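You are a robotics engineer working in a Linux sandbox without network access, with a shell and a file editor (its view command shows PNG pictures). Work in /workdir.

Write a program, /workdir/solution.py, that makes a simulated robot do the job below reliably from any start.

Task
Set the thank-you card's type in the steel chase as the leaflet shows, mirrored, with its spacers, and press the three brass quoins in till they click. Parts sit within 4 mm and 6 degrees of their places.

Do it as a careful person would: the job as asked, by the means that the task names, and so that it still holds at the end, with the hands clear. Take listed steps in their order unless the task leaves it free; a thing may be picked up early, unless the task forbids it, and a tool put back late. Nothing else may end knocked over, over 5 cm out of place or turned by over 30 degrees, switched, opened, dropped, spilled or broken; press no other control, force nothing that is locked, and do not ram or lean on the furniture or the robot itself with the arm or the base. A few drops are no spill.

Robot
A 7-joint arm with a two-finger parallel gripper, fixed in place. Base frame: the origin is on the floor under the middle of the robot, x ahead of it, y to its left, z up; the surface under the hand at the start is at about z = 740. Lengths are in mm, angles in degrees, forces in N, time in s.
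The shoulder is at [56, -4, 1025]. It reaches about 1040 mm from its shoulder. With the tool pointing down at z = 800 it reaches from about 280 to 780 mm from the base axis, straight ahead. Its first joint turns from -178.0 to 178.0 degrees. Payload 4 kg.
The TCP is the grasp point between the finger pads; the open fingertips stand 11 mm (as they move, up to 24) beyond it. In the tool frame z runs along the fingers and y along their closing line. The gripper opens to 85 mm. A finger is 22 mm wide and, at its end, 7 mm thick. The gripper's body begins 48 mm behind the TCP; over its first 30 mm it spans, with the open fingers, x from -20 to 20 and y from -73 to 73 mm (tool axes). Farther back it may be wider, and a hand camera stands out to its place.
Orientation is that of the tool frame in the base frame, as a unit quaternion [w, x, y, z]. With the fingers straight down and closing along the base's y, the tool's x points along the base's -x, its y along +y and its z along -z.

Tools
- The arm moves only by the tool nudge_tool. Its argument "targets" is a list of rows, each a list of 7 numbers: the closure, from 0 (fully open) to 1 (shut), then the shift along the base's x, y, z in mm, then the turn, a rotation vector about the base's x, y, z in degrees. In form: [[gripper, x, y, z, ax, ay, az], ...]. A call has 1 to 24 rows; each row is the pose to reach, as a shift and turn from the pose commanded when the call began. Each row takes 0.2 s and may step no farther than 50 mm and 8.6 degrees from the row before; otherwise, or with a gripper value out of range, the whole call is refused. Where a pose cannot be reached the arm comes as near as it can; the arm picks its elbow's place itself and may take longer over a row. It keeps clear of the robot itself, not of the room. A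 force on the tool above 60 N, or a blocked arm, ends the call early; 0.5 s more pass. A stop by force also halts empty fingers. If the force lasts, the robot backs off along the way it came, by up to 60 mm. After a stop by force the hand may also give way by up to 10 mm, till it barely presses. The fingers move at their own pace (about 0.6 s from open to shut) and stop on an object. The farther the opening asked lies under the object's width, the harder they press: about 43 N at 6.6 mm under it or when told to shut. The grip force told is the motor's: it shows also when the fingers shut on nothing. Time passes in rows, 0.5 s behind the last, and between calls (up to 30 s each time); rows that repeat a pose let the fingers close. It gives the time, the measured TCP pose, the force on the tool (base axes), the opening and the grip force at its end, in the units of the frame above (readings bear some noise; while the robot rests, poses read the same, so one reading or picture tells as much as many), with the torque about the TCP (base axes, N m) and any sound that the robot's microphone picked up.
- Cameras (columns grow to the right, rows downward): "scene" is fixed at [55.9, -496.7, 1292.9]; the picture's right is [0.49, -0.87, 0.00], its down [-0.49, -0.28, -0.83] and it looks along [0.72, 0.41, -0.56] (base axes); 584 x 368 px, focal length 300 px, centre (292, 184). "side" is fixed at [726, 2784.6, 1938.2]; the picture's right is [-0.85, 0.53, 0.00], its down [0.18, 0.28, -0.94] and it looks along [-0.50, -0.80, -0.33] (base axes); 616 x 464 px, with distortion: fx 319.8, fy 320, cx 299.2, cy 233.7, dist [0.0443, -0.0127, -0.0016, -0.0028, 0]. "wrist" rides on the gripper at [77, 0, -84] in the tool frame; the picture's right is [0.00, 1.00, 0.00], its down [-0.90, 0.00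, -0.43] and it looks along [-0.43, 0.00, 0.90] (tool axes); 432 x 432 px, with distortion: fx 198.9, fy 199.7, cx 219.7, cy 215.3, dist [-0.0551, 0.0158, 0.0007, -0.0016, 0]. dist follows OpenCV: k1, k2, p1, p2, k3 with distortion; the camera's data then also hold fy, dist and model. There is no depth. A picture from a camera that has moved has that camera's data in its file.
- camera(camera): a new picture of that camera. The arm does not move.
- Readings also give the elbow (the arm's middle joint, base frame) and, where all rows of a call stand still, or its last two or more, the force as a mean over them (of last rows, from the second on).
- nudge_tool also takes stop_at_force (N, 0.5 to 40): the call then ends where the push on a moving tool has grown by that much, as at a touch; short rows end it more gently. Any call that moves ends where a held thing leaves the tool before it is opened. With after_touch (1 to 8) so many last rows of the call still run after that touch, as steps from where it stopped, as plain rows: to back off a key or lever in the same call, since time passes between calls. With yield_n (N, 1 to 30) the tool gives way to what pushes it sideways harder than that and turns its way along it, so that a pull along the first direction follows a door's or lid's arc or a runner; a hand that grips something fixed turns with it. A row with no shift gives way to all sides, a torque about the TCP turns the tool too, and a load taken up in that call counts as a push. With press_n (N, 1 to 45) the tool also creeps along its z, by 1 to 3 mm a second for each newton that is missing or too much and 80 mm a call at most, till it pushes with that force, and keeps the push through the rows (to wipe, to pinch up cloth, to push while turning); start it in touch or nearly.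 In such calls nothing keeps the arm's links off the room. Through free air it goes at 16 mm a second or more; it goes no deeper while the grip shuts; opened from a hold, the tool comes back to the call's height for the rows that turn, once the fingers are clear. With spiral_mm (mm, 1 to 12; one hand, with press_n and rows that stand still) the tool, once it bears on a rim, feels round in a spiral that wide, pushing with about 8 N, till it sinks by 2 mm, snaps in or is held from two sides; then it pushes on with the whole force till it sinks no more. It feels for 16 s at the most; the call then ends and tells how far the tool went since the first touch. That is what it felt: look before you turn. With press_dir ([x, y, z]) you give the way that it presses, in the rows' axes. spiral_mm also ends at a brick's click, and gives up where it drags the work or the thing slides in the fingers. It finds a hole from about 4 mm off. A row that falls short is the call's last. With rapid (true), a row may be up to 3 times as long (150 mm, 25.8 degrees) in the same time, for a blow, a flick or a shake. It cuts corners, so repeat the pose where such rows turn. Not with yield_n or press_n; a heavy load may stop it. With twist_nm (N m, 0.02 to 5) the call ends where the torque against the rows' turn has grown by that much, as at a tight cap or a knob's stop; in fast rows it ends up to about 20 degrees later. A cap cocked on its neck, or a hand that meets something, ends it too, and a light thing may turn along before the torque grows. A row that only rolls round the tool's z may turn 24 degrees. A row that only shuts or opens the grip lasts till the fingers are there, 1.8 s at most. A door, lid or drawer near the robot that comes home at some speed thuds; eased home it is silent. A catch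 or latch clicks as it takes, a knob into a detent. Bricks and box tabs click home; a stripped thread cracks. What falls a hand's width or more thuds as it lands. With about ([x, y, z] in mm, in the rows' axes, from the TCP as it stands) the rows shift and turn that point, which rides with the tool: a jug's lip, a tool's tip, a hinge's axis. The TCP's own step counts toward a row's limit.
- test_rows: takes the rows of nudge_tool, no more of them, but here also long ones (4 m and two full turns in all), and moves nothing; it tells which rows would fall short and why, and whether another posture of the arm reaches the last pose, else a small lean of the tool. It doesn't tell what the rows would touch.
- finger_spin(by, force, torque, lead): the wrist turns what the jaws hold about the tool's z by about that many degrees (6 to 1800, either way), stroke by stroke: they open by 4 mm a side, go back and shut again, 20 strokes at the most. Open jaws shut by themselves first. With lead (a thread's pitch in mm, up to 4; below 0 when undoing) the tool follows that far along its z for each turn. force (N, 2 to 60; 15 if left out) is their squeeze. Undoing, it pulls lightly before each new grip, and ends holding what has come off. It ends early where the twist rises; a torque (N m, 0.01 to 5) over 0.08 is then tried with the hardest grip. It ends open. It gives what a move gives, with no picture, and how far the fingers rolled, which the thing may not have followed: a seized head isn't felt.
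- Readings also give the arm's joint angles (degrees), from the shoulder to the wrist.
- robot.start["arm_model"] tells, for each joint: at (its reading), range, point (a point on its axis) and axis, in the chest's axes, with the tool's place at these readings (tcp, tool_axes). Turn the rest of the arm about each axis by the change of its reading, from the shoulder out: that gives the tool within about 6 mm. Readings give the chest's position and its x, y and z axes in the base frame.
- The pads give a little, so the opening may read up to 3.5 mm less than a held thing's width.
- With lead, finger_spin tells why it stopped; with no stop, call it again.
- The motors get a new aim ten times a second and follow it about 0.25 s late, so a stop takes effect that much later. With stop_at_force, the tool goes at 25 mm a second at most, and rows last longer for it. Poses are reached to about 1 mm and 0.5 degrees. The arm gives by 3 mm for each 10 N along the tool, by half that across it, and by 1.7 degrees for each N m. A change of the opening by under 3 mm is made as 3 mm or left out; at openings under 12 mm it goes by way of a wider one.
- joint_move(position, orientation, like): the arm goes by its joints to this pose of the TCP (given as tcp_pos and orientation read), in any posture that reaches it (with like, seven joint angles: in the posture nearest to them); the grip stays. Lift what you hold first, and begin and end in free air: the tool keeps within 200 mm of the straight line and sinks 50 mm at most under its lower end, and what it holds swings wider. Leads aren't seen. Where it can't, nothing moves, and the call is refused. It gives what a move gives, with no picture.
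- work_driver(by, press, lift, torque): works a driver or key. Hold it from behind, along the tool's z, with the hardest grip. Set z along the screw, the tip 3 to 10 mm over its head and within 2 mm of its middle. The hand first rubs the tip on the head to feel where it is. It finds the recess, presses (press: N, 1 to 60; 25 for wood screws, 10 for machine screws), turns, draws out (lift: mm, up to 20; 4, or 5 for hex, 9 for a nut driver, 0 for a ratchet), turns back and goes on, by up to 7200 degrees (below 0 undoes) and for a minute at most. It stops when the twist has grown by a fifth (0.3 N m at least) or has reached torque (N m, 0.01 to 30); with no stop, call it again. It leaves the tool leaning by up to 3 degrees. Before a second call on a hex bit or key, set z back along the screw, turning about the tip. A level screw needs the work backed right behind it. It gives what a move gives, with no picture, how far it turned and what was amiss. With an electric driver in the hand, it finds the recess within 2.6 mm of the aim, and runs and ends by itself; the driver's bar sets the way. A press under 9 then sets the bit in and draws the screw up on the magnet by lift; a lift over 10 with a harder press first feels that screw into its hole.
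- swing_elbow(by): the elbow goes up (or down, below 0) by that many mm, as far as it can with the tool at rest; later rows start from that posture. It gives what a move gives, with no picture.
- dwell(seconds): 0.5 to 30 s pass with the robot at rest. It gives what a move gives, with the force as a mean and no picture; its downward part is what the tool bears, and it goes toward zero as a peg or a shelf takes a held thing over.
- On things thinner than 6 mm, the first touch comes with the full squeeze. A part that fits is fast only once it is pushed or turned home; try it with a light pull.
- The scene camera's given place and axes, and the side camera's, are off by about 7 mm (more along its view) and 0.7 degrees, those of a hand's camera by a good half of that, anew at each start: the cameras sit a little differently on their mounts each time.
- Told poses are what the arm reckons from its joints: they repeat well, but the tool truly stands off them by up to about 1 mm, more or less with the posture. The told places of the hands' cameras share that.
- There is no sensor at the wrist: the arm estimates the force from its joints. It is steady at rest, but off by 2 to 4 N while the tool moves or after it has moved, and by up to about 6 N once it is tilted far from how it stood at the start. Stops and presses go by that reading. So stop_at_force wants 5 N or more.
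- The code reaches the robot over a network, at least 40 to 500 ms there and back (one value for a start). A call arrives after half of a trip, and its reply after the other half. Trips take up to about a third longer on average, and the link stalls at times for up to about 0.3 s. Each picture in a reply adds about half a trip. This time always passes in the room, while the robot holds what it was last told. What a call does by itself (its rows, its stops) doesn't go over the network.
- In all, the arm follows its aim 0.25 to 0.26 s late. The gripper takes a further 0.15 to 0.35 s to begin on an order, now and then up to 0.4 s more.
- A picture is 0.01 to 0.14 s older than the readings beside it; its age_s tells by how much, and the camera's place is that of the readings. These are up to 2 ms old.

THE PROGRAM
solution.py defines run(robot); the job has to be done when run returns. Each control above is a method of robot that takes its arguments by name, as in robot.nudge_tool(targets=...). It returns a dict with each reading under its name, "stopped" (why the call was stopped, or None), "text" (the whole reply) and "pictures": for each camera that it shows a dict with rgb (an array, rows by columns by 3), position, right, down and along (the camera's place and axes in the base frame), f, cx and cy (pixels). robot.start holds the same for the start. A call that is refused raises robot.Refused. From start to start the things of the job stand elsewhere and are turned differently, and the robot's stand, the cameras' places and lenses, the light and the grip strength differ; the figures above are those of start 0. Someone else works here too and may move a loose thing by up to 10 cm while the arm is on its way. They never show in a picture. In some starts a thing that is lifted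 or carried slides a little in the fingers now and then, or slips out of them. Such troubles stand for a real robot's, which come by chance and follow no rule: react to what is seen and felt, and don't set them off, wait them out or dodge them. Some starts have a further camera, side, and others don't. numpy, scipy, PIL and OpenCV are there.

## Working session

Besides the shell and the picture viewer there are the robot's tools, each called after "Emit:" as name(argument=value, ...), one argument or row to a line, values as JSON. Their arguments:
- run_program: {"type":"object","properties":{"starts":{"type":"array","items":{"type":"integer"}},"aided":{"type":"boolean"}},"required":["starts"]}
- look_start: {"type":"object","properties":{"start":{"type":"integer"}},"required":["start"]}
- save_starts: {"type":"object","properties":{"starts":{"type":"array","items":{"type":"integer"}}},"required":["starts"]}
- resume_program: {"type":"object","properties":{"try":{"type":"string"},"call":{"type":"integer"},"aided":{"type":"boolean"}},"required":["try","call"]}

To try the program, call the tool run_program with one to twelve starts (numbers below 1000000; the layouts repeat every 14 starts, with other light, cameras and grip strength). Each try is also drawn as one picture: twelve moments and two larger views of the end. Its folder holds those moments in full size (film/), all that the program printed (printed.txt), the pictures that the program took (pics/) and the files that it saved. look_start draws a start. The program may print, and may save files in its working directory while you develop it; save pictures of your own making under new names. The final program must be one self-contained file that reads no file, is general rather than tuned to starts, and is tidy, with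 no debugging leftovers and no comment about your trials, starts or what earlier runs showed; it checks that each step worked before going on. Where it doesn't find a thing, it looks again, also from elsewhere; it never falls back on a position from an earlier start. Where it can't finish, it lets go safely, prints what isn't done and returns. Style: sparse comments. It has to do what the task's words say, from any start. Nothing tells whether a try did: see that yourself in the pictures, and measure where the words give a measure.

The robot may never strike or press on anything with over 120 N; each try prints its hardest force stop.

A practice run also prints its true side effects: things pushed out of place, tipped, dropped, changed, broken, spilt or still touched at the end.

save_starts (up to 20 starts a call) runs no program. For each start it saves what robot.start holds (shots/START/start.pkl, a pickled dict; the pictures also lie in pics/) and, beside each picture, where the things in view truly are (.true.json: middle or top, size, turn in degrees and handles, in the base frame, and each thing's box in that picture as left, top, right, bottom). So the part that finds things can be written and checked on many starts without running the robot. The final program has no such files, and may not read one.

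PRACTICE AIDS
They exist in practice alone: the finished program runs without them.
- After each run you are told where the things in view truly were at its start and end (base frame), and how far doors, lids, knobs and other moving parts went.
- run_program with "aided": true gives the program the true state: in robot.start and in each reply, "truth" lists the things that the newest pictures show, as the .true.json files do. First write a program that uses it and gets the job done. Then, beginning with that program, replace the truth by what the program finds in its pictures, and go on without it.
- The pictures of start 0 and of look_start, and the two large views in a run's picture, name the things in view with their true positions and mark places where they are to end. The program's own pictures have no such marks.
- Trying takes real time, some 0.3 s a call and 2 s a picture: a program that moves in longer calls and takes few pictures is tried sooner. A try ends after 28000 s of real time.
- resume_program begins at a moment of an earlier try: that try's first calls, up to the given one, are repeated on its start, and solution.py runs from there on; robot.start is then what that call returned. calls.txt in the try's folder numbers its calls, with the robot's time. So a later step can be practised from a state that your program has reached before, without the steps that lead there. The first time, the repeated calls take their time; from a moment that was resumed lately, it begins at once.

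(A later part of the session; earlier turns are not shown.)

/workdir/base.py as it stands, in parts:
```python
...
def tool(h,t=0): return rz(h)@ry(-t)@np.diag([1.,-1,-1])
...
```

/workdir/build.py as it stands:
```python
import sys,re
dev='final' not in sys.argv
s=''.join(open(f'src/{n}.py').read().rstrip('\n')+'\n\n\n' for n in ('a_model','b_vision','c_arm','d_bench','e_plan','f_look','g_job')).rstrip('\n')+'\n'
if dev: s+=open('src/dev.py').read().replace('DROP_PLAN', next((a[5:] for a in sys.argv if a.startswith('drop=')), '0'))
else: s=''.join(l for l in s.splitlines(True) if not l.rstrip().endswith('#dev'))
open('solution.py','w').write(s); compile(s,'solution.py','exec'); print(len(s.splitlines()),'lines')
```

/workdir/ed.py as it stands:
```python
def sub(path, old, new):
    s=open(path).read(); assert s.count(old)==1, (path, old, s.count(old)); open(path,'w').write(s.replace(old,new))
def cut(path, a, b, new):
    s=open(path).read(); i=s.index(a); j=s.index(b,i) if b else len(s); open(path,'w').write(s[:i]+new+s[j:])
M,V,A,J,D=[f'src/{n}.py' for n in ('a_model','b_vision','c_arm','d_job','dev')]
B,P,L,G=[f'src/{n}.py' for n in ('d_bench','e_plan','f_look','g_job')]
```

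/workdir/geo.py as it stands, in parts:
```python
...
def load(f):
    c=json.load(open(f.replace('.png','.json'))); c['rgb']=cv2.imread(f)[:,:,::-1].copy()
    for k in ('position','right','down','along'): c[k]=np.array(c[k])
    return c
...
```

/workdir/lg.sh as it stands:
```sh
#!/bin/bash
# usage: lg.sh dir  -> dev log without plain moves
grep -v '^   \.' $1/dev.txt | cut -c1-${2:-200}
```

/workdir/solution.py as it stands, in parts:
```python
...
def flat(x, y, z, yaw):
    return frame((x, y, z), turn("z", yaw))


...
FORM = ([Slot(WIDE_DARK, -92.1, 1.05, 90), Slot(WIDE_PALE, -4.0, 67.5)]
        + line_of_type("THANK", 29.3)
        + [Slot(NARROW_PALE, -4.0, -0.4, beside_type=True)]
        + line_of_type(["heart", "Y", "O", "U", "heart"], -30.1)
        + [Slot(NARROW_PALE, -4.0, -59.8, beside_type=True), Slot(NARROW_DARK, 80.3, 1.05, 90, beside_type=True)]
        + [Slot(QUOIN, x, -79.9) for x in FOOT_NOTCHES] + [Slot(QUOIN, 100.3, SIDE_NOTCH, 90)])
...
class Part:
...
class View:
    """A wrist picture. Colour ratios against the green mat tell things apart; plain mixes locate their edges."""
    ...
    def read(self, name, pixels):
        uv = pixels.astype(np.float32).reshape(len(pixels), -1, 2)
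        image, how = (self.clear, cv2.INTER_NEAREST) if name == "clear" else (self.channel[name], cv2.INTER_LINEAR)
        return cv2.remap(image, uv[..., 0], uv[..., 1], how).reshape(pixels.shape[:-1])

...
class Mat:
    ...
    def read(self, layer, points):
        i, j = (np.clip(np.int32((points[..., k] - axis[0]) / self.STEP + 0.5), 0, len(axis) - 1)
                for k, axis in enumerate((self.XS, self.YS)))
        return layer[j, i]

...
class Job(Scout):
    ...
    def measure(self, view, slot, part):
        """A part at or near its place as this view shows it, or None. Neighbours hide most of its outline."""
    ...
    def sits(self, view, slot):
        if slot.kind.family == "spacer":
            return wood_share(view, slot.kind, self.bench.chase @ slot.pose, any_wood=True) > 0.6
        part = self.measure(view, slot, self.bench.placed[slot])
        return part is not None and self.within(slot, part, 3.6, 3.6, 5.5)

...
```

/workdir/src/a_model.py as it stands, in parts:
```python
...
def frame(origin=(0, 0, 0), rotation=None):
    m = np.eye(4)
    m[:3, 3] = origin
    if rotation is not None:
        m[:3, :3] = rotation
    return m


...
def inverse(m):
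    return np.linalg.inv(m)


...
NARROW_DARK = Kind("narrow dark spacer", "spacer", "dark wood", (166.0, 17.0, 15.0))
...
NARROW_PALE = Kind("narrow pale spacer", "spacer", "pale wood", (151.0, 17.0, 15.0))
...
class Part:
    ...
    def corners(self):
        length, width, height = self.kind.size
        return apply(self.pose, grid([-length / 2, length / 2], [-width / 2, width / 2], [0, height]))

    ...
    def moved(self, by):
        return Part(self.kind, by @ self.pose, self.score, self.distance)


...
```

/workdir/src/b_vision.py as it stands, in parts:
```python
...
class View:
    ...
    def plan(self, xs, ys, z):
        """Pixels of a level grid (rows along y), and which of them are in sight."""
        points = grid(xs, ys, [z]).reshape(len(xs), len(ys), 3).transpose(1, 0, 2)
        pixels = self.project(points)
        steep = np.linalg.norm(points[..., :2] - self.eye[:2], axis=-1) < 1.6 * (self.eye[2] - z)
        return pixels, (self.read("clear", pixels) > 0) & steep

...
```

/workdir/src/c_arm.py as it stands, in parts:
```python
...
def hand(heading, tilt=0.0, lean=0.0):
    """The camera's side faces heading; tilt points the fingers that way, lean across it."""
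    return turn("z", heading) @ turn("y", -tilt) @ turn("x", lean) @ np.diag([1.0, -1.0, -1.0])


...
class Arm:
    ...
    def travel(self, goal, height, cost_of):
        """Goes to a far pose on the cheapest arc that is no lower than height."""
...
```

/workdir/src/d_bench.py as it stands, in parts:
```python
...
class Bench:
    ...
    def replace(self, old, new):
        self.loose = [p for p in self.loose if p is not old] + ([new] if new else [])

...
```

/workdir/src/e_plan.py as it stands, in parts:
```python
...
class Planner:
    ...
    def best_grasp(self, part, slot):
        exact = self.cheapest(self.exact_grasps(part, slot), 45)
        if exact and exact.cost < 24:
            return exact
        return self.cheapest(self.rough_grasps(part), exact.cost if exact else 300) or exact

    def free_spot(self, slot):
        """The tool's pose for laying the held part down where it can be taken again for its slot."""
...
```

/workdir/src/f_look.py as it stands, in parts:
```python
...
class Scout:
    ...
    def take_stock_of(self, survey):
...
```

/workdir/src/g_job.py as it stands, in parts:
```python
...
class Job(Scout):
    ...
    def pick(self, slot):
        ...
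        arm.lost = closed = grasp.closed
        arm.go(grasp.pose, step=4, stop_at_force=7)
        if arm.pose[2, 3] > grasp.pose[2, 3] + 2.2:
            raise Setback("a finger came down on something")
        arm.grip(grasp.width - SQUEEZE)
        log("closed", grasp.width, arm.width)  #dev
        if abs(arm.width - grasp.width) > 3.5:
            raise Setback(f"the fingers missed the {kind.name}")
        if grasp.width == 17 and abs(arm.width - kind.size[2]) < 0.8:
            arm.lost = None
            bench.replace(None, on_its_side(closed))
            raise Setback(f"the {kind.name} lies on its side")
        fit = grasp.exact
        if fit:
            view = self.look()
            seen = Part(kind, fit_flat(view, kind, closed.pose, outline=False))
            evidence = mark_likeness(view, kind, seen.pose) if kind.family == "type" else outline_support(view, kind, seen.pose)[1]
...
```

```bash
cd /workdir && cat > tm.py <<'EOF'
import glob, sys, numpy as np, geo, types, os
os.makedirs('/tmp/t',exist_ok=True); src=open('solution.py').read(); os.chdir('/tmp/t')
S=types.ModuleType('S'); sys.modules['S']=S; exec(compile(src,'solution.py','exec'),S.__dict__); os.chdir('/workdir')
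S.log=lambda *a: print(*map(S._f,a))
def mkjob(chase, mount, table):
    class R: start={"chest position":[0,0,1025],"orientation":[0,0,1,0],"tcp_pos":[450,0,1000],"width":14,"time":0,"joint angles":[0]*7}; Refused=ValueError
    j=S.Job(R); j.bench.chase=chase; j.mount=np.array(mount); j.bench.table=table; return j
if __name__=="__main__":
    j=mkjob(S.flat(445.92,35.05,740.44,-40.49),[2.73,4.05,-2.21,-0.13,-0.4,-0.54],740.44)
    fs=sorted(glob.glob('runs/016_start14/pics/*wrist.png'))+sorted(glob.glob('runs/018_start14/pics/*wrist.png'))
    k=0
    for f in fs:
        c=geo.load(f)
        if abs(c['position'][2]-950)<2.5 and abs(c['along'][2]+0.903)<0.01 and np.hypot(*(c['position'][:2]-[446,35]))<190:
            slot=S.FORM[min(k,18)]; k+=1
            v=S.View(c,30,j.mount); print(f)
            j.measure(v,slot,S.Part(slot.kind,j.bench.chase@slot.pose))
    S.log=lambda *a: None
    for s in S.FORM: j.bench.placed[s]=S.Part(s.kind,j.bench.chase@s.pose)
    v=S.View(geo.load(fs[-1]),30,j.mount)
    print([(s.kind.name, j.sits(v,s)) for s in S.FORM])
EOF
python3 tm.py 2>&1 | cut -c1-600
```

```text
runs/016_start14/pics/071_wrist.png
   measure wide dark spacer 0 0 [-0.08 -0.09 0] -0.05 1
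runs/016_start14/pics/094_wrist.png
   measure wide pale spacer 0 0 [0.02 -0.61 0] 0.39 1
runs/016_start14/pics/115_wrist.png
   measure K 0 0 [0.41 -1.03 0] 0.46 0.96
runs/016_start14/pics/135_wrist.png
   measure N 0 0 [0.45 -0.44 0] -0.06 0.95
runs/016_start14/pics/155_wrist.png
   measure A 0 0 [0.12 -0.84 0] -0.26 0.97
runs/016_start14/pics/175_wrist.png
   measure H 0 0 [0.56 -0.05 0] -0.78 0.96
runs/016_start14/pics/195_wrist.png
   measure T 0 0 [0.2 -1.1 0] -1.62 0.98
runs/016_start14/pics/228_wrist.png
   measure narrow pale spacer 0 0 [0.08 0.64 0] 0.12 1
runs/016_start14/pics/248_wrist.png
   measure heart 0 0 [0.73 0.15 0] -1.29 0.98
runs/016_start14/pics/281_wrist.png
   measure U 0 0 [0.41 0.06 0] 0.12 0.99
runs/016_start14/pics/314_wrist.png
   measure O 0 0 [-0 0.35 0] 0.3 0.96
runs/016_start14/pics/333_wrist.png
   measure Y 0 0 [-0.38 0.45 0] -0.11 0.99
runs/016_start14/pics/366_wrist.png
   measure heart 0 0 [0.37 0.58 0] -0.3 0.92
runs/016_start14/pics/398_wrist.png
   measure narrow pale spacer 0 0 [0.13 0.79 0] 0.45 1
runs/016_start14/pics/424_wrist.png
   measure narrow dark spacer 0 0 [-0.87 0.33 0] -0.05 1
runs/018_start14/pics/480_wrist.png
   measure quoin 0 0 [-0.16 0.09 0] -0.07 1.1
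runs/018_start14/pics/535_wrist.png
   measure quoin 0 0 [-0.16 0.52 0] -1.38 1.04
runs/018_start14/pics/590_wrist.png
   measure quoin 0 0 [-0.1 0.02 0] -0.88 1.06
Traceback (most recent call last):
  File "/workdir/tm.py", line 15, in <module>
    slot=S.FORM[min(k,18)]; k+=1
         ~~~~~~^^^^^^^^^^^
IndexError: list index out of range
```

```bash
cd /workdir && sed -i 's/min(k,18)/min(k,17)/' tm.py && python3 tm.py 2>&1 | tail -1 | cut -c1-700
cat > tp.py <<'EOF'
from tm import *
import time, pickle
S.log=lambda *a: None
j=mkjob(S.flat(445.92,35.05,740.44,-40.49),[2.73,4.05,-2.21,-0.13,-0.4,-0.54],740.44)
fs=sorted(glob.glob('runs/016_start14/pics/*wrist.png'))[:12]
t=time.time(); j.surveys=1; j.take_stock_of([S.View(geo.load(f),14,j.mount) for f in fs]); print(time.time()-t, len(j.bench.loose), len(j.bench.spots))
j.arm.aim=j.arm.pose=S.frame([450,0,900],S.hand(0))
for p in list(j.bench.loose):
    slot=next(s for s in S.FORM if s.kind is p.kind)
    t=time.time(); g=j.plan.best_grasp(p,slot); t1=time.time()-t
    msg=''
    if g and not g.exact:
        j.arm.pose=j.arm.aim=g.pose; j.arm.held=g.closed.moved(S.inverse(g.pose)); j.bench.replace(p,None); j.arm.state['width']=g.width
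        t=time.time(); tool=j.plan.free_spot(slot); msg=f"lay {np.round(tool[:3,3])} {time.time()-t:.1f}s tilt {j.arm.held.moved(tool).tilt:.1f} z {j.arm.held.moved(tool).corners[:,2].min():.1f}"
        j.arm.held=None; j.bench.replace(None,p)
    print(p.kind.name, np.round(p.at), g and (g.exact, round(g.cost), g.width, g.opening), f"{t1:.2f}s", msg)
rows=[]
j.arm.run=lambda poses,**o: rows.append(poses) or setattr(j.arm,'pose',poses[-1])
t=time.time(); j.travel(S.frame([400,-400,800],S.hand(-40))); print(time.time()-t, len(rows[0]), np.round([p[:3,3] for p in rows[0]][::3]).tolist())
EOF
python3 tp.py
```

```text
[('wide dark spacer', True), ('wide pale spacer', True), ('K', np.True_), ('N', np.True_), ('A', np.True_), ('H', np.True_), ('T', np.True_), ('narrow pale spacer', True), ('heart', np.True_), ('U', np.True_), ('O', np.True_), ('Y', np.True_), ('heart', np.True_), ('narrow pale spacer', True), ('narrow dark spacer', True), ('quoin', False), ('quoin', False), ('quoin', np.True_)]
30.76181650161743 18 9
narrow dark spacer [ 591. -192.  748.] (True, 3, 17.0, 31.0) 0.00s 
heart [471. 317. 751.] (True, 7, 42.0, 56.0) 0.00s 
N [620. 374. 751.] (True, 3, 42.0, 56.0) 0.00s 
T [560. 488. 751.] (True, 5, 42.0, 56.0) 0.00s 
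heart [732. 279. 751.] (False, 27, np.float64(29.000000000000057), np.float64(43.00000000000006)) 0.02s lay [656. 146. 769.] 0.5s tilt 0.0 z 740.4
U [785. 378. 751.] (False, 30, np.float64(42.000000000000114), np.float64(56.000000000000114)) 0.01s lay [541. 376. 768.] 1.0s tilt 0.0 z 740.4
Y [659. -96. 751.] (True, 8, 42.0, 56.0) 0.00s 
A [696.  74. 751.] (True, 4, 42.0, 56.0) 0.00s 
K [762.  79. 751.] (False, 29, np.float64(28.000000000000004), np.float64(42.0)) 0.03s lay [652. 148. 769.] 0.5s tilt 0.0 z 740.4
O [750. 171. 751.] (False, 25, np.float64(42.0), np.float64(56.0)) 0.02s lay [710. 162. 766.] 0.3s tilt 0.0 z 740.4
H [624. 245. 751.] (True, 2, 42.0, 56.0) 0.00s 
quoin [ 782. -365.  748.] (False, 39, np.float64(56.0), np.float64(70.0)) 0.02s lay [ 566. -127.  766.] 0.6s tilt 0.0 z 740.4
quoin [ 876. -251.  748.] (False, 35, np.float64(22.0), np.float64(36.0)) 0.01s lay [636. -23. 769.] 0.4s tilt 0.0 z 740.4
quoin [ 694. -453.  748.] (False, 26, np.float64(22.000000000000014), np.float64(36.000000000000014)) 0.01s lay [ 517. -411.  769.] 0.3s tilt 0.0 z 740.4
wide pale spacer [ 547. -511.  748.] (True, 3, 34.0, 48.0) 0.00s 
narrow pale spacer [ 553. -357.  748.] (True, 3, 17.0, 31.0) 0.00s 
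narrow pale spacer [ 608. -273.  748.] (True, 3, 17.0, 31.0) 0.00s 
wide dark spacer [ 749. -140.  748.] (False, 30, np.float64(25.000000000000227), np.float64(39.00000000000023)) 0.05s lay [719. -41. 767.] 0.3s tilt 0.0 z 740.4
0.02280426025390625 14 [[739.0, -112.0, 789.0], [669.0, -156.0, 811.0], [562.0, -220.0, 811.0], [464.0, -294.0, 811.0], [400.0, -400.0, 811.0]]
```

```bash
cd /workdir && python3 - <<'EOF'
from ed import *
sub(G, "if grasp.width == 17 and abs(arm.width - kind.size[2]) < 0.8:", "if kind in (NARROW_DARK, NARROW_PALE) and closed.tilt < 1 and abs(arm.width - kind.size[2]) < 0.8:")
EOF
python3 build.py
```

```text
1818 lines
```

Emit:
run_program(
  starts=[15,16,17,19,20,23],
)

```text
start 15: the program ran to its end; ended at 3946 s after 1287 calls; force stops 0; side effects: none; picture: runs/019_start15/film.png
truly, at the start (base frame, mm): steel chase middle [624.0, -101.0, 749.0], turned -90.0 degrees; wide dark spacer middle [582.0, -426.0, 747.0], turned -180.0 degrees; narrow dark spacer middle [580.0, -281.0, 747.0], turned -175.0 degrees; wide pale spacer middle [937.0, -336.0, 747.0], turned -175.0 degrees; letter t type middle [579.0, 225.0, 752.0], turned -48.0 degrees; letter h type middle [467.0, 203.0, 752.0], turned -81.0 degrees; letter a type middle [432.0, 74.0, 752.0], turned -20.0 degrees; letter n type middle [469.0, -83.0, 752.0], turned 165.0 degrees; letter k type middle [643.0, 92.0, 752.0], turned 131.0 degrees; narrow pale spacer middle [504.0, -347.0, 747.0], turned 12.0 degrees; heart ornament middle [560.0, 115.0, 752.0], turned -46.0 degrees; letter y type middle [779.0, 80.0, 752.0], turned 154.0 degrees; letter o type middle [786.0, -35.0, 752.0], turned -127.0 degrees; letter u type middle [644.0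, 311.0, 752.0], turned -89.0 degrees; heart ornament middle [448.0, -14.0, 752.0], turned -172.0 degrees; narrow pale spacer middle [688.0, -554.0, 747.0], turned 166.0 degrees
truly, at the end (base frame, mm): steel chase middle [624.0, -101.0, 749.0], turned -90.0 degrees; wide dark spacer middle [625.0, -9.0, 751.0], turned -180.0 degrees; narrow dark spacer middle [580.0, -281.0, 747.0], turned -175.0 degrees; wide pale spacer middle [700.0, -154.0, 766.0], turned 101.0 degrees; letter t type middle [579.0, 225.0, 752.0], turned -48.0 degrees; letter h type middle [467.0, 203.0, 752.0], turned -81.0 degrees; letter a type middle [432.0, 74.0, 752.0], turned -20.0 degrees; letter n type middle [469.0, -83.0, 752.0], turned 165.0 degrees; letter k type middle [643.0, 92.0, 752.0], turned 131.0 degrees; narrow pale spacer middle [504.0, -347.0, 747.0], turned 12.0 degrees; heart ornament middle [560.0, 115.0, 752.0], turned -46.0 degrees; letter y type middle [779.0, 80.0, 752.0], turned 154.0 degrees; letter o type middle [786.0, -35.0, 752.0], turned -127.0 degrees; letter u type middle [644.0, 311.0, 752.0], turned -89.0 degrees; heart ornament middle [448.0, -14.0, 752.0], turned -172.0 degrees; brass quoin middle [481.0, -521.0, 751.0], turned 62.0 degrees
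setback 164.4 the wide pale spacer slipped out
setback 520.1 the arm fell short
setback 976.1 the arm fell short
setback 1023.0 the arm fell short
setback 1099.2 the arm fell short
setback 1542.7 the arm fell short
setback 1638.7 the arm fell short
setback 2155.1 the arm fell short
setback 2394.1 the arm fell short
setback 2464.8 the arm fell short
setback 2563.5 the arm fell short
setback 2625.6 the arm fell short
setback 3126.3 the arm fell short
setback 3205.1 the arm fell short
setback 3408.5 the arm fell short
setback 3492.5 the arm fell short
setback 3819.1 the arm fell short
setback 3858.9 the arm fell short
setback 3933.2 the arm fell short
Stopped: the arm fell short.
Not set: wide pale spacer, K, N, A, H, T, narrow pale spacer, heart, U, O, Y, heart, narrow pale spacer, narrow dark spacer, quoin, quoin, quoin.

start 16: the program ran to its end; ended at 849 s after 496 calls; force stops 0; side effects: none; picture: runs/019_start16/film.png
truly, at the start (base frame, mm): steel chase middle [473.0, -94.0, 749.0], turned -5.0 degrees; wide dark spacer middle [868.0, -348.0, 747.0], turned -94.0 degrees; narrow dark spacer middle [719.0, -168.0, 747.0], turned 22.0 degrees; wide pale spacer middle [450.0, -371.0, 747.0], turned -172.0 degrees; letter t type middle [678.0, 115.0, 752.0], turned 89.0 degrees; letter h type middle [484.0, 381.0, 752.0], turned -137.0 degrees; letter a type middle [776.0, -6.0, 752.0], turned -173.0 degrees; letter n type middle [797.0, 362.0, 752.0], turned 178.0 degrees; letter k type middle [651.0, 348.0, 752.0], turned 105.0 degrees; narrow pale spacer middle [514.0, -267.0, 747.0], turned 15.0 degrees; heart ornament middle [634.0, 468.0, 752.0], turned 144.0 degrees; letter y type middle [552.0, 321.0, 752.0], turned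 -170.0 degrees; letter o type middle [608.0, 236.0, 752.0], turned -170.0 degrees; letter u type middle [482.0, 237.0, 752.0], turned 23.0 degrees; heart ornament middle [655.0, -68.0, 752.0], turned -130.0 degrees; narrow pale spacer middle [561.0, -473.0, 747.0], turned -18.0 degrees
truly, at the end (base frame, mm): steel chase middle [473.0, -94.0, 749.0], turned -5.0 degrees; wide dark spacer middle [381.0, -84.0, 751.0], turned -95.0 degrees; narrow dark spacer middle [552.0, -100.0, 751.0], turned -95.0 degrees; wide pale spacer middle [474.0, -26.0, 751.0], turned 175.0 degrees; letter t type middle [533.0, -70.0, 756.0], turned -5.0 degrees; letter h type middle [503.0, -67.0, 756.0], turned 175.0 degrees; letter a type middle [471.0, -64.0, 756.0], turned -5.0 degrees; letter n type middle [439.0, -61.0, 756.0], turned 175.0 degrees; letter k type middle [410.0, -59.0, 756.0], turned -5.0 degrees; narrow pale spacer middle [468.0, -93.0, 751.0], turned -5.0 degrees; heart ornament middle [526.0, -128.0, 756.0], turned -5.0 degrees; letter y type middle [495.0, -126.0, 756.0], turned -5.0 degrees; letter o type middle [464.0, -123.0, 756.0], turned 175.0 degrees; letter u type middle [434.0, -120.0, 756.0], turned -5.0 degrees; heart ornament middle [405.0, -117.0, 756.0], turned -5.0 degrees; narrow pale spacer middle [463.0, -152.0, 751.0], turned -5.0 degrees
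setback 110.6 the wide dark spacer slipped out
setback 700.8 the quoin slipped out
setback 718.2 the quoin slipped out
The form is set and its three quoins have clicked.

start 17: the program ran to its end; ended at 838 s after 469 calls; force stops 0; side effects: none; picture: runs/019_start17/film.png
truly, at the start (base frame, mm): steel chase middle [452.0, -22.0, 749.0], turned -178.0 degrees; wide dark spacer middle [579.0, -302.0, 747.0], turned -11.0 degrees; narrow dark spacer middle [712.0, -150.0, 747.0], turned 3.0 degrees; wide pale spacer middle [771.0, -400.0, 747.0], turned 33.0 degrees; letter t type middle [754.0, 112.0, 752.0], turned 108.0 degrees; letter h type middle [599.0, 272.0, 752.0], turned -109.0 degrees; letter a type middle [801.0, -3.0, 752.0], turned 140.0 degrees; letter n type middle [788.0, 180.0, 752.0], turned -151.0 degrees; letter k type middle [510.0, 161.0, 752.0], turned -83.0 degrees; narrow pale spacer middle [607.0, -216.0, 747.0], turned 9.0 degrees; heart ornament middle [582.0, 156.0, 752.0], turned -58.0 degrees; letter y type middle [585.0, 437.0, 752.0], turned 122.0 degrees; letter o type middle [443.0, 374.0, 752.0], turned 93.0 degrees; letter u type middle [440.0, 472.0, 752.0], turned 68.0 degrees; heart ornament middle [414.0, 273.0, 752.0], turned -152.0 degrees; narrow pale spacer middle [590.0, -400.0, 747.0], turned 8.0 degrees
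truly, at the end (base frame, mm): steel chase middle [452.0, -22.0, 749.0], turned -178.0 degrees; wide dark spacer middle [544.0, -19.0, 751.0], turned -88.0 degrees; narrow dark spacer middle [372.0, -26.0, 751.0], turned -88.0 degrees; wide pale spacer middle [458.0, -89.0, 751.0], turned 2.0 degrees; letter t type middle [396.0, -53.0, 756.0], turned -178.0 degrees; letter h type middle [425.0, -52.0, 756.0], turned -178.0 degrees; letter a type middle [457.0, -51.0, 756.0], turned -178.0 degrees; letter n type middle [489.0, -50.0, 756.0], turned -178.0 degrees; letter k type middle [518.0, -49.0, 756.0], turned -178.0 degrees; narrow pale spacer middle [456.0, -22.0, 751.0], turned 2.0 degrees; heart ornament middle [395.0, 6.0, 756.0], turned -178.0 degrees; letter y type middle [425.0, 7.0, 756.0], turned -178.0 degrees; letter o type middle [457.0, 8.0, 756.0], turned 2.0 degrees; letter u type middle [487.0, 9.0, 756.0], turned -178.0 degrees; heart ornament middle [516.0, 10.0, 756.0], turned -178.0 degrees; narrow pale spacer middle [454.0, 37.0, 751.0], turned 2.0 degrees
The form is set and its three quoins have clicked.

start 19: the program ran to its end; ended at 792 s after 479 calls; force stops 0; side effects: none; picture: runs/019_start19/film.png
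truly, at the start (base frame, mm): steel chase middle [636.0, 14.0, 749.0], turned -84.0 degrees; wide dark spacer middle [618.0, -292.0, 747.0], turned 1.0 degrees; narrow dark spacer middle [696.0, -237.0, 747.0], turned -171.0 degrees; wide pale spacer middle [571.0, -485.0, 747.0], turned -165.0 degrees; letter t type middle [721.0, 204.0, 752.0], turned 44.0 degrees; letter h type middle [621.0, 419.0, 752.0], turned 137.0 degrees; letter a type middle [582.0, 303.0, 752.0], turned 23.0 degrees; letter n type middle [448.0, 29.0, 752.0], turned -33.0 degrees; letter k type middle [725.0, 270.0, 752.0], turned -142.0 degrees; narrow pale spacer middle [385.0, -28.0, 747.0], turned -82.0 degrees; heart ornament middle [372.0, 205.0, 752.0], turned 13.0 degrees; letter y type middle [684.0, 349.0, 752.0], turned -8.0 degrees; letter o type middle [627.0, 208.0, 752.0], turned -176.0 degrees; letter u type middle [440.0, 93.0, 752.0], turned 87.0 degrees; heart ornament middle [357.0, 369.0, 752.0], turned -101.0 degrees; narrow pale spacer middle [493.0, -362.0, 747.0], turned -24.0 degrees
truly, at the end (base frame, mm): steel chase middle [636.0, 14.0, 749.0], turned -84.0 degrees; wide dark spacer middle [628.0, 106.0, 751.0], turned 6.0 degrees; narrow dark spacer middle [645.0, -65.0, 751.0], turned -174.0 degrees; wide pale spacer middle [703.0, 25.0, 751.0], turned 96.0 degrees; letter t type middle [671.0, -40.0, 756.0], turned -84.0 degrees; letter h type middle [668.0, -10.0, 756.0], turned 96.0 degrees; letter a type middle [665.0, 22.0, 756.0], turned -84.0 degrees; letter n type middle [662.0, 53.0, 756.0], turned -84.0 degrees; letter k type middle [659.0, 82.0, 756.0], turned -84.0 degrees; narrow pale spacer middle [635.0, 18.0, 751.0], turned -84.0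 degrees; heart ornament middle [600.0, 76.0, 756.0], turned -84.0 degrees; letter y type middle [609.0, -14.0, 756.0], turned -84.0 degrees; letter o type middle [606.0, 18.0, 756.0], turned 95.0 degrees; letter u type middle [603.0, 48.0, 756.0], turned -85.0 degrees; heart ornament middle [612.0, -44.0, 756.0], turned -84.0 degrees; narrow pale spacer middle [577.0, 13.0, 751.0], turned -84.0 degrees
The form is set and its three quoins have clicked.

start 20: the program ran to its end; ended at 933 s after 545 calls; force stops 0; side effects: none; picture: runs/019_start20/film.png
truly, at the start (base frame, mm): steel chase middle [627.0, -146.0, 749.0], turned -90.0 degrees; wide dark spacer middle [790.0, -485.0, 747.0], turned -175.0 degrees; narrow dark spacer middle [413.0, -326.0, 747.0], turned -20.0 degrees; wide pale spacer middle [757.0, -606.0, 747.0], turned -11.0 degrees; letter t type middle [709.0, 266.0, 752.0], turned -29.0 degrees; letter h type middle [526.0, 155.0, 752.0], turned -147.0 degrees; letter a type middle [665.0, 141.0, 752.0], turned -172.0 degrees; letter n type middle [525.0, 228.0, 752.0], turned -16.0 degrees; letter k type middle [522.0, 63.0, 752.0], turned 10.0 degrees; narrow pale spacer middle [640.0, -349.0, 747.0], turned -164.0 degrees; heart ornament middle [374.0, -61.0, 752.0], turned -61.0 degrees; letter y type middle [678.0, 53.0, 752.0], turned -114.0 degrees; letter o type middle [602.0, 196.0, 752.0], turned -19.0 degrees; letter u type middle [610.0, 352.0, 752.0], turned -172.0 degrees; heart ornament middle [766.0, 19.0, 752.0], turned 171.0 degrees; narrow pale spacer middle [551.0, -543.0, 747.0], turned 5.0 degrees
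truly, at the end (base frame, mm): steel chase middle [627.0, -146.0, 749.0], turned -90.0 degrees; wide dark spacer middle [628.0, -54.0, 751.0], turned 180.0 degrees; narrow dark spacer middle [628.0, -225.0, 751.0], turned 0.0 degrees; wide pale spacer middle [694.0, -142.0, 751.0], turned -90.0 degrees; letter t type middle [656.0, -203.0, 756.0], turned -90.0 degrees; letter h type middle [656.0, -174.0, 756.0], turned 90.0 degrees; letter a type middle [656.0, -141.0, 756.0], turned -90.0 degrees; letter n type middle [656.0, -110.0, 756.0], turned -90.0 degrees; letter k type middle [656.0, -80.0, 756.0], turned -90.0 degrees; narrow pale spacer middle [627.0, -141.0, 751.0], turned 90.0 degrees; heart ornament middle [597.0, -80.0, 756.0], turned -90.0 degrees; letter y type middle [597.0, -171.0, 756.0], turned -90.0 degrees; letter o type middle [597.0, -139.0, 756.0], turned -90.0 degrees; letter u type middle [597.0, -109.0, 756.0], turned -90.0 degrees; heart ornament middle [597.0, -202.0, 756.0], turned -90.0 degrees; narrow pale spacer middle [568.0, -141.0, 751.0], turned -90.0 degrees
setback 707.5 the chase was not where it had been
setback 739.1 the chase was not where it had been
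setback 772.0 the chase was not where it had been
The form is set and its three quoins have clicked.

start 23: the program ran to its end; ended at 1260 s after 806 calls; force stops 0; side effects: none; picture: runs/019_start23/film.png
truly, at the start (base frame, mm): steel chase middle [446.0, 41.0, 749.0], turned 3.0 degrees; wide dark spacer middle [829.0, -314.0, 747.0], turned 93.0 degrees; narrow dark spacer middle [664.0, -103.0, 747.0], turned 84.0 degrees; wide pale spacer middle [545.0, -536.0, 747.0], turned 131.0 degrees; letter t type middle [639.0, 394.0, 752.0], turned -76.0 degrees; letter h type middle [392.0, 400.0, 752.0], turned 142.0 degrees; letter a type middle [788.0, 319.0, 752.0], turned 122.0 degrees; letter n type middle [628.0, 139.0, 752.0], turned 53.0 degrees; letter k type middle [687.0, 306.0, 752.0], turned 62.0 degrees; narrow pale spacer middle [539.0, -278.0, 747.0], turned -2.0 degrees; heart ornament middle [528.0, 398.0, 752.0], turned -96.0 degrees; letter y type middle [793.0, 22.0, 752.0], turned -95.0 degrees; letter o type middle [540.0, 219.0, 752.0], turned 32.0 degrees; letter u type middle [515.0, 535.0, 752.0], turned 9.0 degrees; heart ornament middle [710.0, 166.0, 752.0], turned -166.0 degrees; narrow pale spacer middle [482.0, -218.0, 747.0], turned 17.0 degrees
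truly, at the end (base frame, mm): steel chase middle [446.0, 41.0, 749.0], turned 3.0 degrees; wide dark spacer middle [354.0, 37.0, 751.0], turned -87.0 degrees; narrow dark spacer middle [525.0, 45.0, 751.0], turned -87.0 degrees; wide pale spacer middle [438.0, 108.0, 751.0], turned -177.0 degrees; letter t type middle [501.0, 73.0, 756.0], turned 3.0 degrees; letter h type middle [472.0, 71.0, 756.0], turned -177.0 degrees; letter a type middle [440.0, 70.0, 756.0], turned 3.0 degrees; letter n type middle [408.0, 68.0, 756.0], turned 3.0 degrees; letter k type middle [379.0, 67.0, 756.0], turned 3.0 degrees; narrow pale spacer middle [441.0, 40.0, 751.0], turned 3.0 degrees; heart ornament middle [382.0, 8.0, 756.0], turned 3.0 degrees; letter y type middle [473.0, 12.0, 756.0], turned 3.0 degrees; letter o type middle [441.0, 11.0, 756.0], turned 3.0 degrees; letter u type middle [411.0, 9.0, 756.0], turned 3.0 degrees; heart ornament middle [503.0, 14.0, 756.0], turned 3.0 degrees; narrow pale spacer middle [444.0, -19.0, 751.0], turned 3.0 degrees
setback 718.2 the chase was not where it had been
setback 745.3 the chase was not where it had been
setback 774.1 the chase was not where it had been
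setback 800.9 the chase was not where it had been
setback 829.7 the chase was not where it had been
setback 856.8 the chase was not where it had been
setback 885.8 the chase was not where it had been
setback 912.7 the chase was not where it had been
setback 939.8 the chase was not where it had been
setback 970.4 the chase was not where it had been
setback 997.5 the chase was not where it had been
setback 1025.0 the chase was not where it had been
setback 1053.3 the chase was not where it had been
setback 1080.5 the chase was not where it had been
setback 1108.9 the chase was not where it had been
setback 1136.2 the chase was not where it had been
setback 1164.4 the chase was not where it had been
setback 1191.9 the chase was not where it had been
setback 1220.4 the chase was not where it had been
setback 1247.3 the chase was not where it had been
Stopped: the chase was not where it had been.
Not set: quoin, quoin, quoin.
```

```bash
cd /workdir; ./lg.sh runs/019_start23 170 | grep -A22 "form checked" | head -50; ./lg.sh runs/019_start15 220 | sed -n '1,75p'
```

```text
form checked 1 
===== quoin 690.1
elbow [-51.2 41.4 -46.1 103.4 12.3 52.3 99.7] [457.8 -57.5 860.6]
elbow [-29.5 33 -11.4 104.2 -14.4 52.9 125.3] [457.8 -57.5 860.4] chest axes: [[1.0, 0.0, 0.0], [0.0, 1.0, 0.0], [0.0, 0.0, 1.0]]
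grasp quoin [698.36 80.25] 120.09 tilt 0 score 0.96 exact True cost 5.96 tilt 0 roll -67.06 skew 0 w 22 open 36 room 94.17
   refit quoin [-0.04 0.07] -0.1 1 1 1
grasp quoin [698.32 80.18] 120 tilt 0 score 1 exact True cost 3.36 tilt 0 roll -67.15 skew 0 w 22 open 36 room 94.12
closed 22 22.1
gripped [-0.06 -0.34] 0.22 1
   follow [-0.83 -0.31] 0.04 0.58
chase again [0.29 0.05] -0 1
SETBACK 718.2 the chase was not where it had been
laid [439.7 -122.8 747.19] 0.14
grasp quoin [439.7 -122.8] -162.88 tilt 0 score 0.8 exact True cost 1.75 tilt 0 roll 35.06 skew 0 w 22 open 36 room 23.46
   refit quoin [-0.78 0.31] -0.17 1 0.98 1
grasp quoin [440.53 -122.86] 16.97 tilt 0 score 0.82 exact True cost 1.75 tilt 0 roll 34.88 skew 0 w 22 open 36 room 23.57
closed 22 22.1
gripped [-0.41 0.27] -0.55 1
   follow [-1.19 -0.19] 0.06 0.6
chase again [-0.06 0.16] -0.02 1
SETBACK 745.3 the chase was not where it had been
laid [440.23 -123.36 747.95] 0.14
elbow [8.5 38.1 38.6 115.5 -37.6 39.3 71.4] [440.4 -123.5 798.1]
unwind [450.3 0.3 999.6] [-14.1 8.2 -15.8 108 3 54.3 -2.9] None
chase [623.48 -101.38 739.85] -89.88 [0.41 0.86 2.06 -0.09 -0.09 0.22] 0.99
touch 0.38 [-1 1.1 1.2]
chase [623.46 -101.38 740.24] -90.06 [0.33 1.11 1.71 -0.11 -0.04 0.03] 740.24
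stock 18 ['N(469,-83,166;0.95)', 'heart(559,115,-46;0.98)', 'heart(447,-15,-171;0.98)', 'A(432,74,-19;0.96)', 'H(467,203,98;0.95)', 'T(578,224,-48;0.98)', 'O(785,-36,53;0.97)', 'Y(779,79,154;0.97)', 'K(643,91,131;0.91)',
===== wide dark spacer 65.4
grasp wide dark spacer [581.82 -426.77] -179.77 tilt 0 score 1 exact True cost 2.15 tilt 0 roll 39.51 skew 0 w 25 open 39 room 52.13
   refit wide dark spacer [-0.1 -0.35] -0.05 1 1 1
grasp wide dark spacer [581.92 -426.42] -179.82 tilt 0 score 1 exact True cost 1.97 tilt 0 roll 39.44 skew 0 w 25 open 39 room 51.81
closed 25 24.8
gripped [0.25 -0.63] -0.05 1
   follow [-0.21 0.06] -0.01 0.97
part at [3.42 0.1 12.24] [0.11 -0.04 -0.04] F [-2 -2.3 -1.3]
part at [-0.17 0.39 12.14] [0.11 -0.27 -0.04] F [3.3 -1.9 -0.1]
   follow [0.21 0.2] 0.02 0.99
   measure wide dark spacer 0 0 [0.12 0.19 0] 0.06 1
touch -0.34 [-2.3 0.8 1.9]
===== wide pale spacer 123.1
grasp wide pale spacer [935.86 -336.32] 4.57 tilt 0 score 1 exact False cost 44.73 tilt 43 roll 27.33 skew 0 w 34 open 48 room 7.61
   refit wide pale spacer [0.22 0.3] 0.07 1 1 1
grasp wide pale spacer [936.05 -336.01] 4.64 tilt 0 score 1 exact False cost 44.02 tilt 43 roll 27.38 skew 0 w 34 open 48 room 7.35
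closed 34 34
laid [588.3 -412.98 747.95] 0.12
elbow [-89.3 62.5 -48.6 103 31.4 5.1 36] [503.3 -407.3 790.6]
elbow [-69.5 51 -14.6 103.8 -85.8 25.1 139.6] [503.4 -407.1 790.4] chest axes: [[1.0, 0.0, 0.0], [0.0, 1.0, 0.0], [0.0, 0.0, 1.0]]
grasp wide pale spacer [588.3 -412.98] -3.28 tilt 0 score 0.8 exact True cost 4.78 tilt 0 roll 34.74 skew 0 w 34 open 48 room 35.48
   refit wide pale spacer [0.05 0.69] -0.08 1 1 1
grasp wide pale spacer [588.38 -412.29] -3.35 tilt 0 score 1 exact True cost 4.07 tilt 0 roll 34.61 skew 0 w 34 open 48 room 34.82
closed 34 34
gripped [-0.3 -0.11] 0.16 1
SETBACK 164.4 the wide pale spacer slipped out
examine [ 687. -103.] 16 ['K(643,91,131;0.91)', 'O(785,-36,53;0.97)'] spots [[868 -22] [863 -169] [687 -103] [865 -139] [717 -242] [700 -154]]
examine [ 687. -103.] 16 ['K(643,91,131;0.91)', 'O(785,-36,53;0.97)'] spots [[868 -22] [863 -169] [687 -103] [717 -242] [858 -136] [743 -218] [704 -150]]
examine [ 687. -103.] 16 ['K(643,91,131;0.91)', 'O(785,-36,53;0.97)'] spots [[868 -22] [863 -169] [687 -103] [717 -242] [858 -136] [743 -218] [848 -3] [702 -144]]
examine [ 702. -144.] 16 ['narrow dark s(579,-281,4;1.00)', 'O(786,-36,53;0.98)'] spots [[863 -169] [874 -209] [687 -103] [717 -242] [858 -136] [859 -49] [702 -155]]
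examine [ 702. -155.] 16 ['narrow dark s(579,-281,4;1.00)', 'O(786,-36,53;0.98)'] spots [[863 -169] [874 -209] [687 -103] [858 -136] [859 -49] [702 -155] [747 -196] [705 -139]]
examine [ 705. -139.] 16 ['narrow dark s(579,-281,4;1.00)', 'O(786,-36,53;0.98)'] spots [[874 -209] [687 -103] [858 -136] [848 -3] [859 -49] [874 -176] [701 -154]]
examine [ 858. -136.] 16 ['O(786,-36,53;0.98)'] spots [[868 -22] [882 -277] [874 -209] [935 -280] [858 -136] [848 -3] [859 -49] [874 -176] [701 -154] [693 -103]]
examine [ 858. -136.] 16 ['O(786,-36,53;0.98)'] spots [[868 -22] [882 -277] [874 -209] [935 -280] [858 -136] [848 -3] [859 -49] [874 -176] [693 -103] [706 -252] [867 -117] [697 -155]]
examine [ 867. -117.] 16 ['O(785,-35,53;0.96)'] spots [[868 -22] [882 -277] [874 -209] [935 -280] [858 -136] [848 -3] [859 -49] [874 -176] [867 -117] [697 -155] [895 -182] [693 -92]]
examine [ 706. -252.] 16 ['narrow dark s(579,-281,4;1.00)'] spots [[882 -277] [874 -209] [858 -136] [874 -176] [693 -92] [867 -262] [703 -149]]
examine [859. -49.] 16 ['Y(779,79,154;0.98)', 'O(785,-36,53;0.98)'] spots [[902 123] [868 -22] [874 -209] [858 -136] [848 -3] [859 -49] [874 -176] [867 -117] [895 -182] [693 -92] [703 -149] [899 -245] [871 40]]
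examine [859. -49.] 16 ['Y(779,79,154;0.98)', 'O(785,-36,53;0.98)'] spots [[902 123] [868 -22] [874 -209] [858 -136] [848 -3] [859 -49] [874 -176] [867 -117] [895 -182] [693 -92] [703 -149] [899 -245] [871 40] [897 41] [
examine [859. -49.] 16 ['Y(779,79,154;0.98)', 'O(785,-35,53;0.98)'] spots [[902 123] [868 -22] [874 -209] [858 -136] [848 -3] [859 -49] [874 -176] [867 -117] [895 -182] [693 -92] [703 -149] [899 -245] [871 40] [897 41] [
examine [ 704. -185.] 16 ['narrow dark s(579,-281,4;1.00)', 'O(785,-35,53;0.98)'] spots [[874 -209] [858 -136] [874 -176] [867 -117] [895 -182] [693 -92] [867 -262] [704 -185] [695 -135] [863 -81] [883 -240] [703 -152]]
examine [ 704. -185.] 16 ['narrow dark s(579,-281,4;1.00)', 'O(785,-36,53;0.98)'] spots [[874 -209] [858 -136] [874 -176] [867 -117] [895 -182] [693 -92] [867 -262] [704 -185] [695 -135] [863 -81] [883 -240] [729 -247] [
examine [ 704. -185.] 16 ['narrow dark s(579,-281,4;1.00)', 'O(785,-36,53;0.98)'] spots [[858 -136] [874 -176] [867 -117] [895 -182] [693 -92] [867 -262] [704 -185] [695 -135] [863 -81] [883 -240] [856 -106] [880 -214] [
examine [848.  -3.] 16 ['Y(779,79,154;0.98)', 'O(785,-36,53;0.97)'] spots [[902 123] [868 -22] [858 -136] [848 -3] [859 -49] [874 -176] [867 -117] [895 -182] [693 -92] [871 40] [897 41] [863 -81] [856 -106]]
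examine [848.  -3.] 16 ['Y(779,79,154;0.98)', 'O(785,-35,53;0.98)'] spots [[902 123] [858 -136] [848 -3] [859 -49] [874 -176] [867 -117] [895 -182] [693 -92] [871 40] [897 41] [863 -81] [856 -106] [863 -35]]
examine [848.  -3.] 16 ['Y(779,79,154;0.98)', 'O(786,-36,53;0.98)'] spots [[902 123] [858 -136] [848 -3] [859 -49] [874 -176] [867 -117] [895 -182] [693 -92] [871 40] [863 -81] [856 -106] [863 -35] [896 52] [693 -115]]
examine [ 874. -176.] 16 ['O(786,-36,53;0.98)'] spots [[882 -277] [935 -280] [858 -136] [848 -3] [859 -49] [874 -176] [867 -117] [895 -182] [693 -92] [867 -262] [899 -245] [704 -185] [863 -81] [883 -240] [856 -106] [880 
examine [ 895. -182.] 16 ['O(786,-36,53;0.98)'] spots [[882 -277] [935 -280] [858 -136] [848 -3] [859 -49] [874 -176] [867 -117] [867 -262] [899 -245] [704 -185] [863 -81] [883 -240] [856 -106] [880 -214] [701 -158] [863
examine [ 897. -193.] 16 ['O(786,-36,53;0.98)'] spots [[882 -277] [935 -280] [858 -136] [848 -3] [859 -49] [874 -176] [867 -117] [867 -262] [899 -245] [704 -185] [863 -81] [883 -240] [856 -106] [880 -214] [701 -158] [863
examine [901. 282.] 16  spots [[902 123] [938 284] [901 282] [920 203] [909 98] [960 302]]
examine [901. 282.] 16  spots [[902 123] [901 282] [920 203] [909 98] [960 302] [879 127] [938 277]]
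examine [901. 282.] 16  spots [[901 282] [920 203] [909 98] [960 302] [879 127] [913 118] [942 291]]
examine [ 960. -551.] 16  spots [[1009 -610] [960 -551] [988 -581] [930 -453]]
examine [ 960. -551.] 16  spots [[1009 -610] [960 -551] [989 -582] [930 -454]]
examine [ 960. -551.] 16  spots [[1009 -610] [960 -551] [990 -581] [930 -454]]
examine [ 867. -262.] 16  spots [[882 -277] [858 -136] [874 -176] [867 -262] [899 -245] [704 -185] [863 -81] [883 -240] [856 -106] [880 -214] [701 -158] [921 -262] [889 -186] [938 -445] [943 -285] [870 -116] [705 -208]]
examine [ 883. -240.] 16  spots [[882 -277] [858 -136] [859 -49] [874 -176] [867 -262] [899 -245] [704 -185] [863 -81] [883 -240] [856 -106] [880 -214] [701 -158] [921 -262] [889 -186] [943 -285] [870 -116] [705 -208] [8
examine [ 880. -214.] 16  spots [[882 -277] [858 -136] [859 -49] [874 -176] [867 -262] [704 -185] [863 -81] [883 -240] [856 -106] [880 -214] [701 -158] [863 -35] [921 -262] [889 -186] [943 -285] [870 -116] [705 -208] [89
examine [ 701. -244.] 16 ['narrow dark s(579,-281,4;1.00)'] spots [[882 -277] [858 -136] [693 -92] [867 -262] [883 -240] [880 -214] [701 -158] [693 -115] [695 -136] [889 -186] [705 -208] [896 -208] [897 -231] [879 -169] 
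examine [920. 203.] 16 ['Y(779,79,154;0.98)'] spots [[901 282] [871 40] [896 52] [920 203] [909 98] [960 302] [879 127] [913 118] [942 291] [915 72]]
examine [920. 203.] 16 ['Y(779,79,154;0.98)'] spots [[901 282] [871 40] [896 52] [920 203] [879 127] [942 291] [915 72] [908 107] [957 290]]
examine [920. 203.] 16 ['Y(779,79,154;0.98)'] spots [[901 282] [871 40] [896 52] [920 203] [879 127] [915 72] [908 107] [957 290] [915 92] [930 288]]
examine [879. 127.] 16 ['O(786,-36,53;0.98)', 'Y(779,79,154;0.97)'] spots [[901 282] [848 -3] [859 -49] [871 40] [863 -35] [920 203] [865 -6] [879 127] [915 72] [908 107] [957 290] [915 92] [930 288] [906 45] [937 302]]
examine [879. 127.] 16 ['O(786,-36,53;0.98)', 'Y(779,79,154;0.98)'] spots [[901 282] [848 -3] [859 -49] [871 40] [863 -35] [920 203] [865 -6] [879 127] [915 72] [908 107] [957 290] [915 92] [930 288] [906 45] [937 302]]
examine [879. 127.] 16 ['O(786,-36,53;0.98)', 'Y(779,79,154;0.98)'] spots [[901 282] [848 -3] [859 -49] [871 40] [863 -35] [920 203] [865 -6] [879 127] [915 72] [908 107] [957 290] [915 92] [930 288] [906 45] [937 302] [
examine [ 938. -445.] 16  spots [[1009 -610] [882 -277] [960 -551] [867 -262] [921 -262] [990 -581] [990 -597] [934 -442] [944 -282] [885 -253]]
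examine [ 934. -442.] 16  spots [[1009 -610] [882 -277] [867 -262] [921 -262] [990 -581] [990 -597] [944 -282] [885 -253] [967 -555] [938 -447] [904 -266]]
examine [ 938. -447.] 16  spots [[1009 -610] [882 -277] [867 -262] [921 -262] [967 -555] [904 -266] [991 -594] [933 -442] [946 -282]]
examine [ 880. -214.] 16  spots [[882 -277] [858 -136] [859 -49] [867 -262] [863 -81] [856 -106] [880 -214] [701 -158] [863 -35] [921 -262] [889 -186] [870 -116] [705 -208] [896 -208] [897 -231] [879 -169] [709 -179] [90
examine [ 897. -231.] 16  spots [[882 -277] [858 -136] [859 -49] [867 -262] [863 -81] [856 -106] [880 -214] [863 -35] [921 -262] [870 -116] [705 -208] [896 -208] [897 -231] [879 -169] [709 -179] [904 -266] [946 -282] [88
examine [ 884. -253.] 16  spots [[882 -277] [858 -136] [867 -262] [863 -81] [856 -106] [880 -214] [921 -262] [870 -116] [705 -208] [897 -231] [879 -169] [709 -179] [904 -266] [946 -282] [884 -253] [909 -193] [944 -435] [
```

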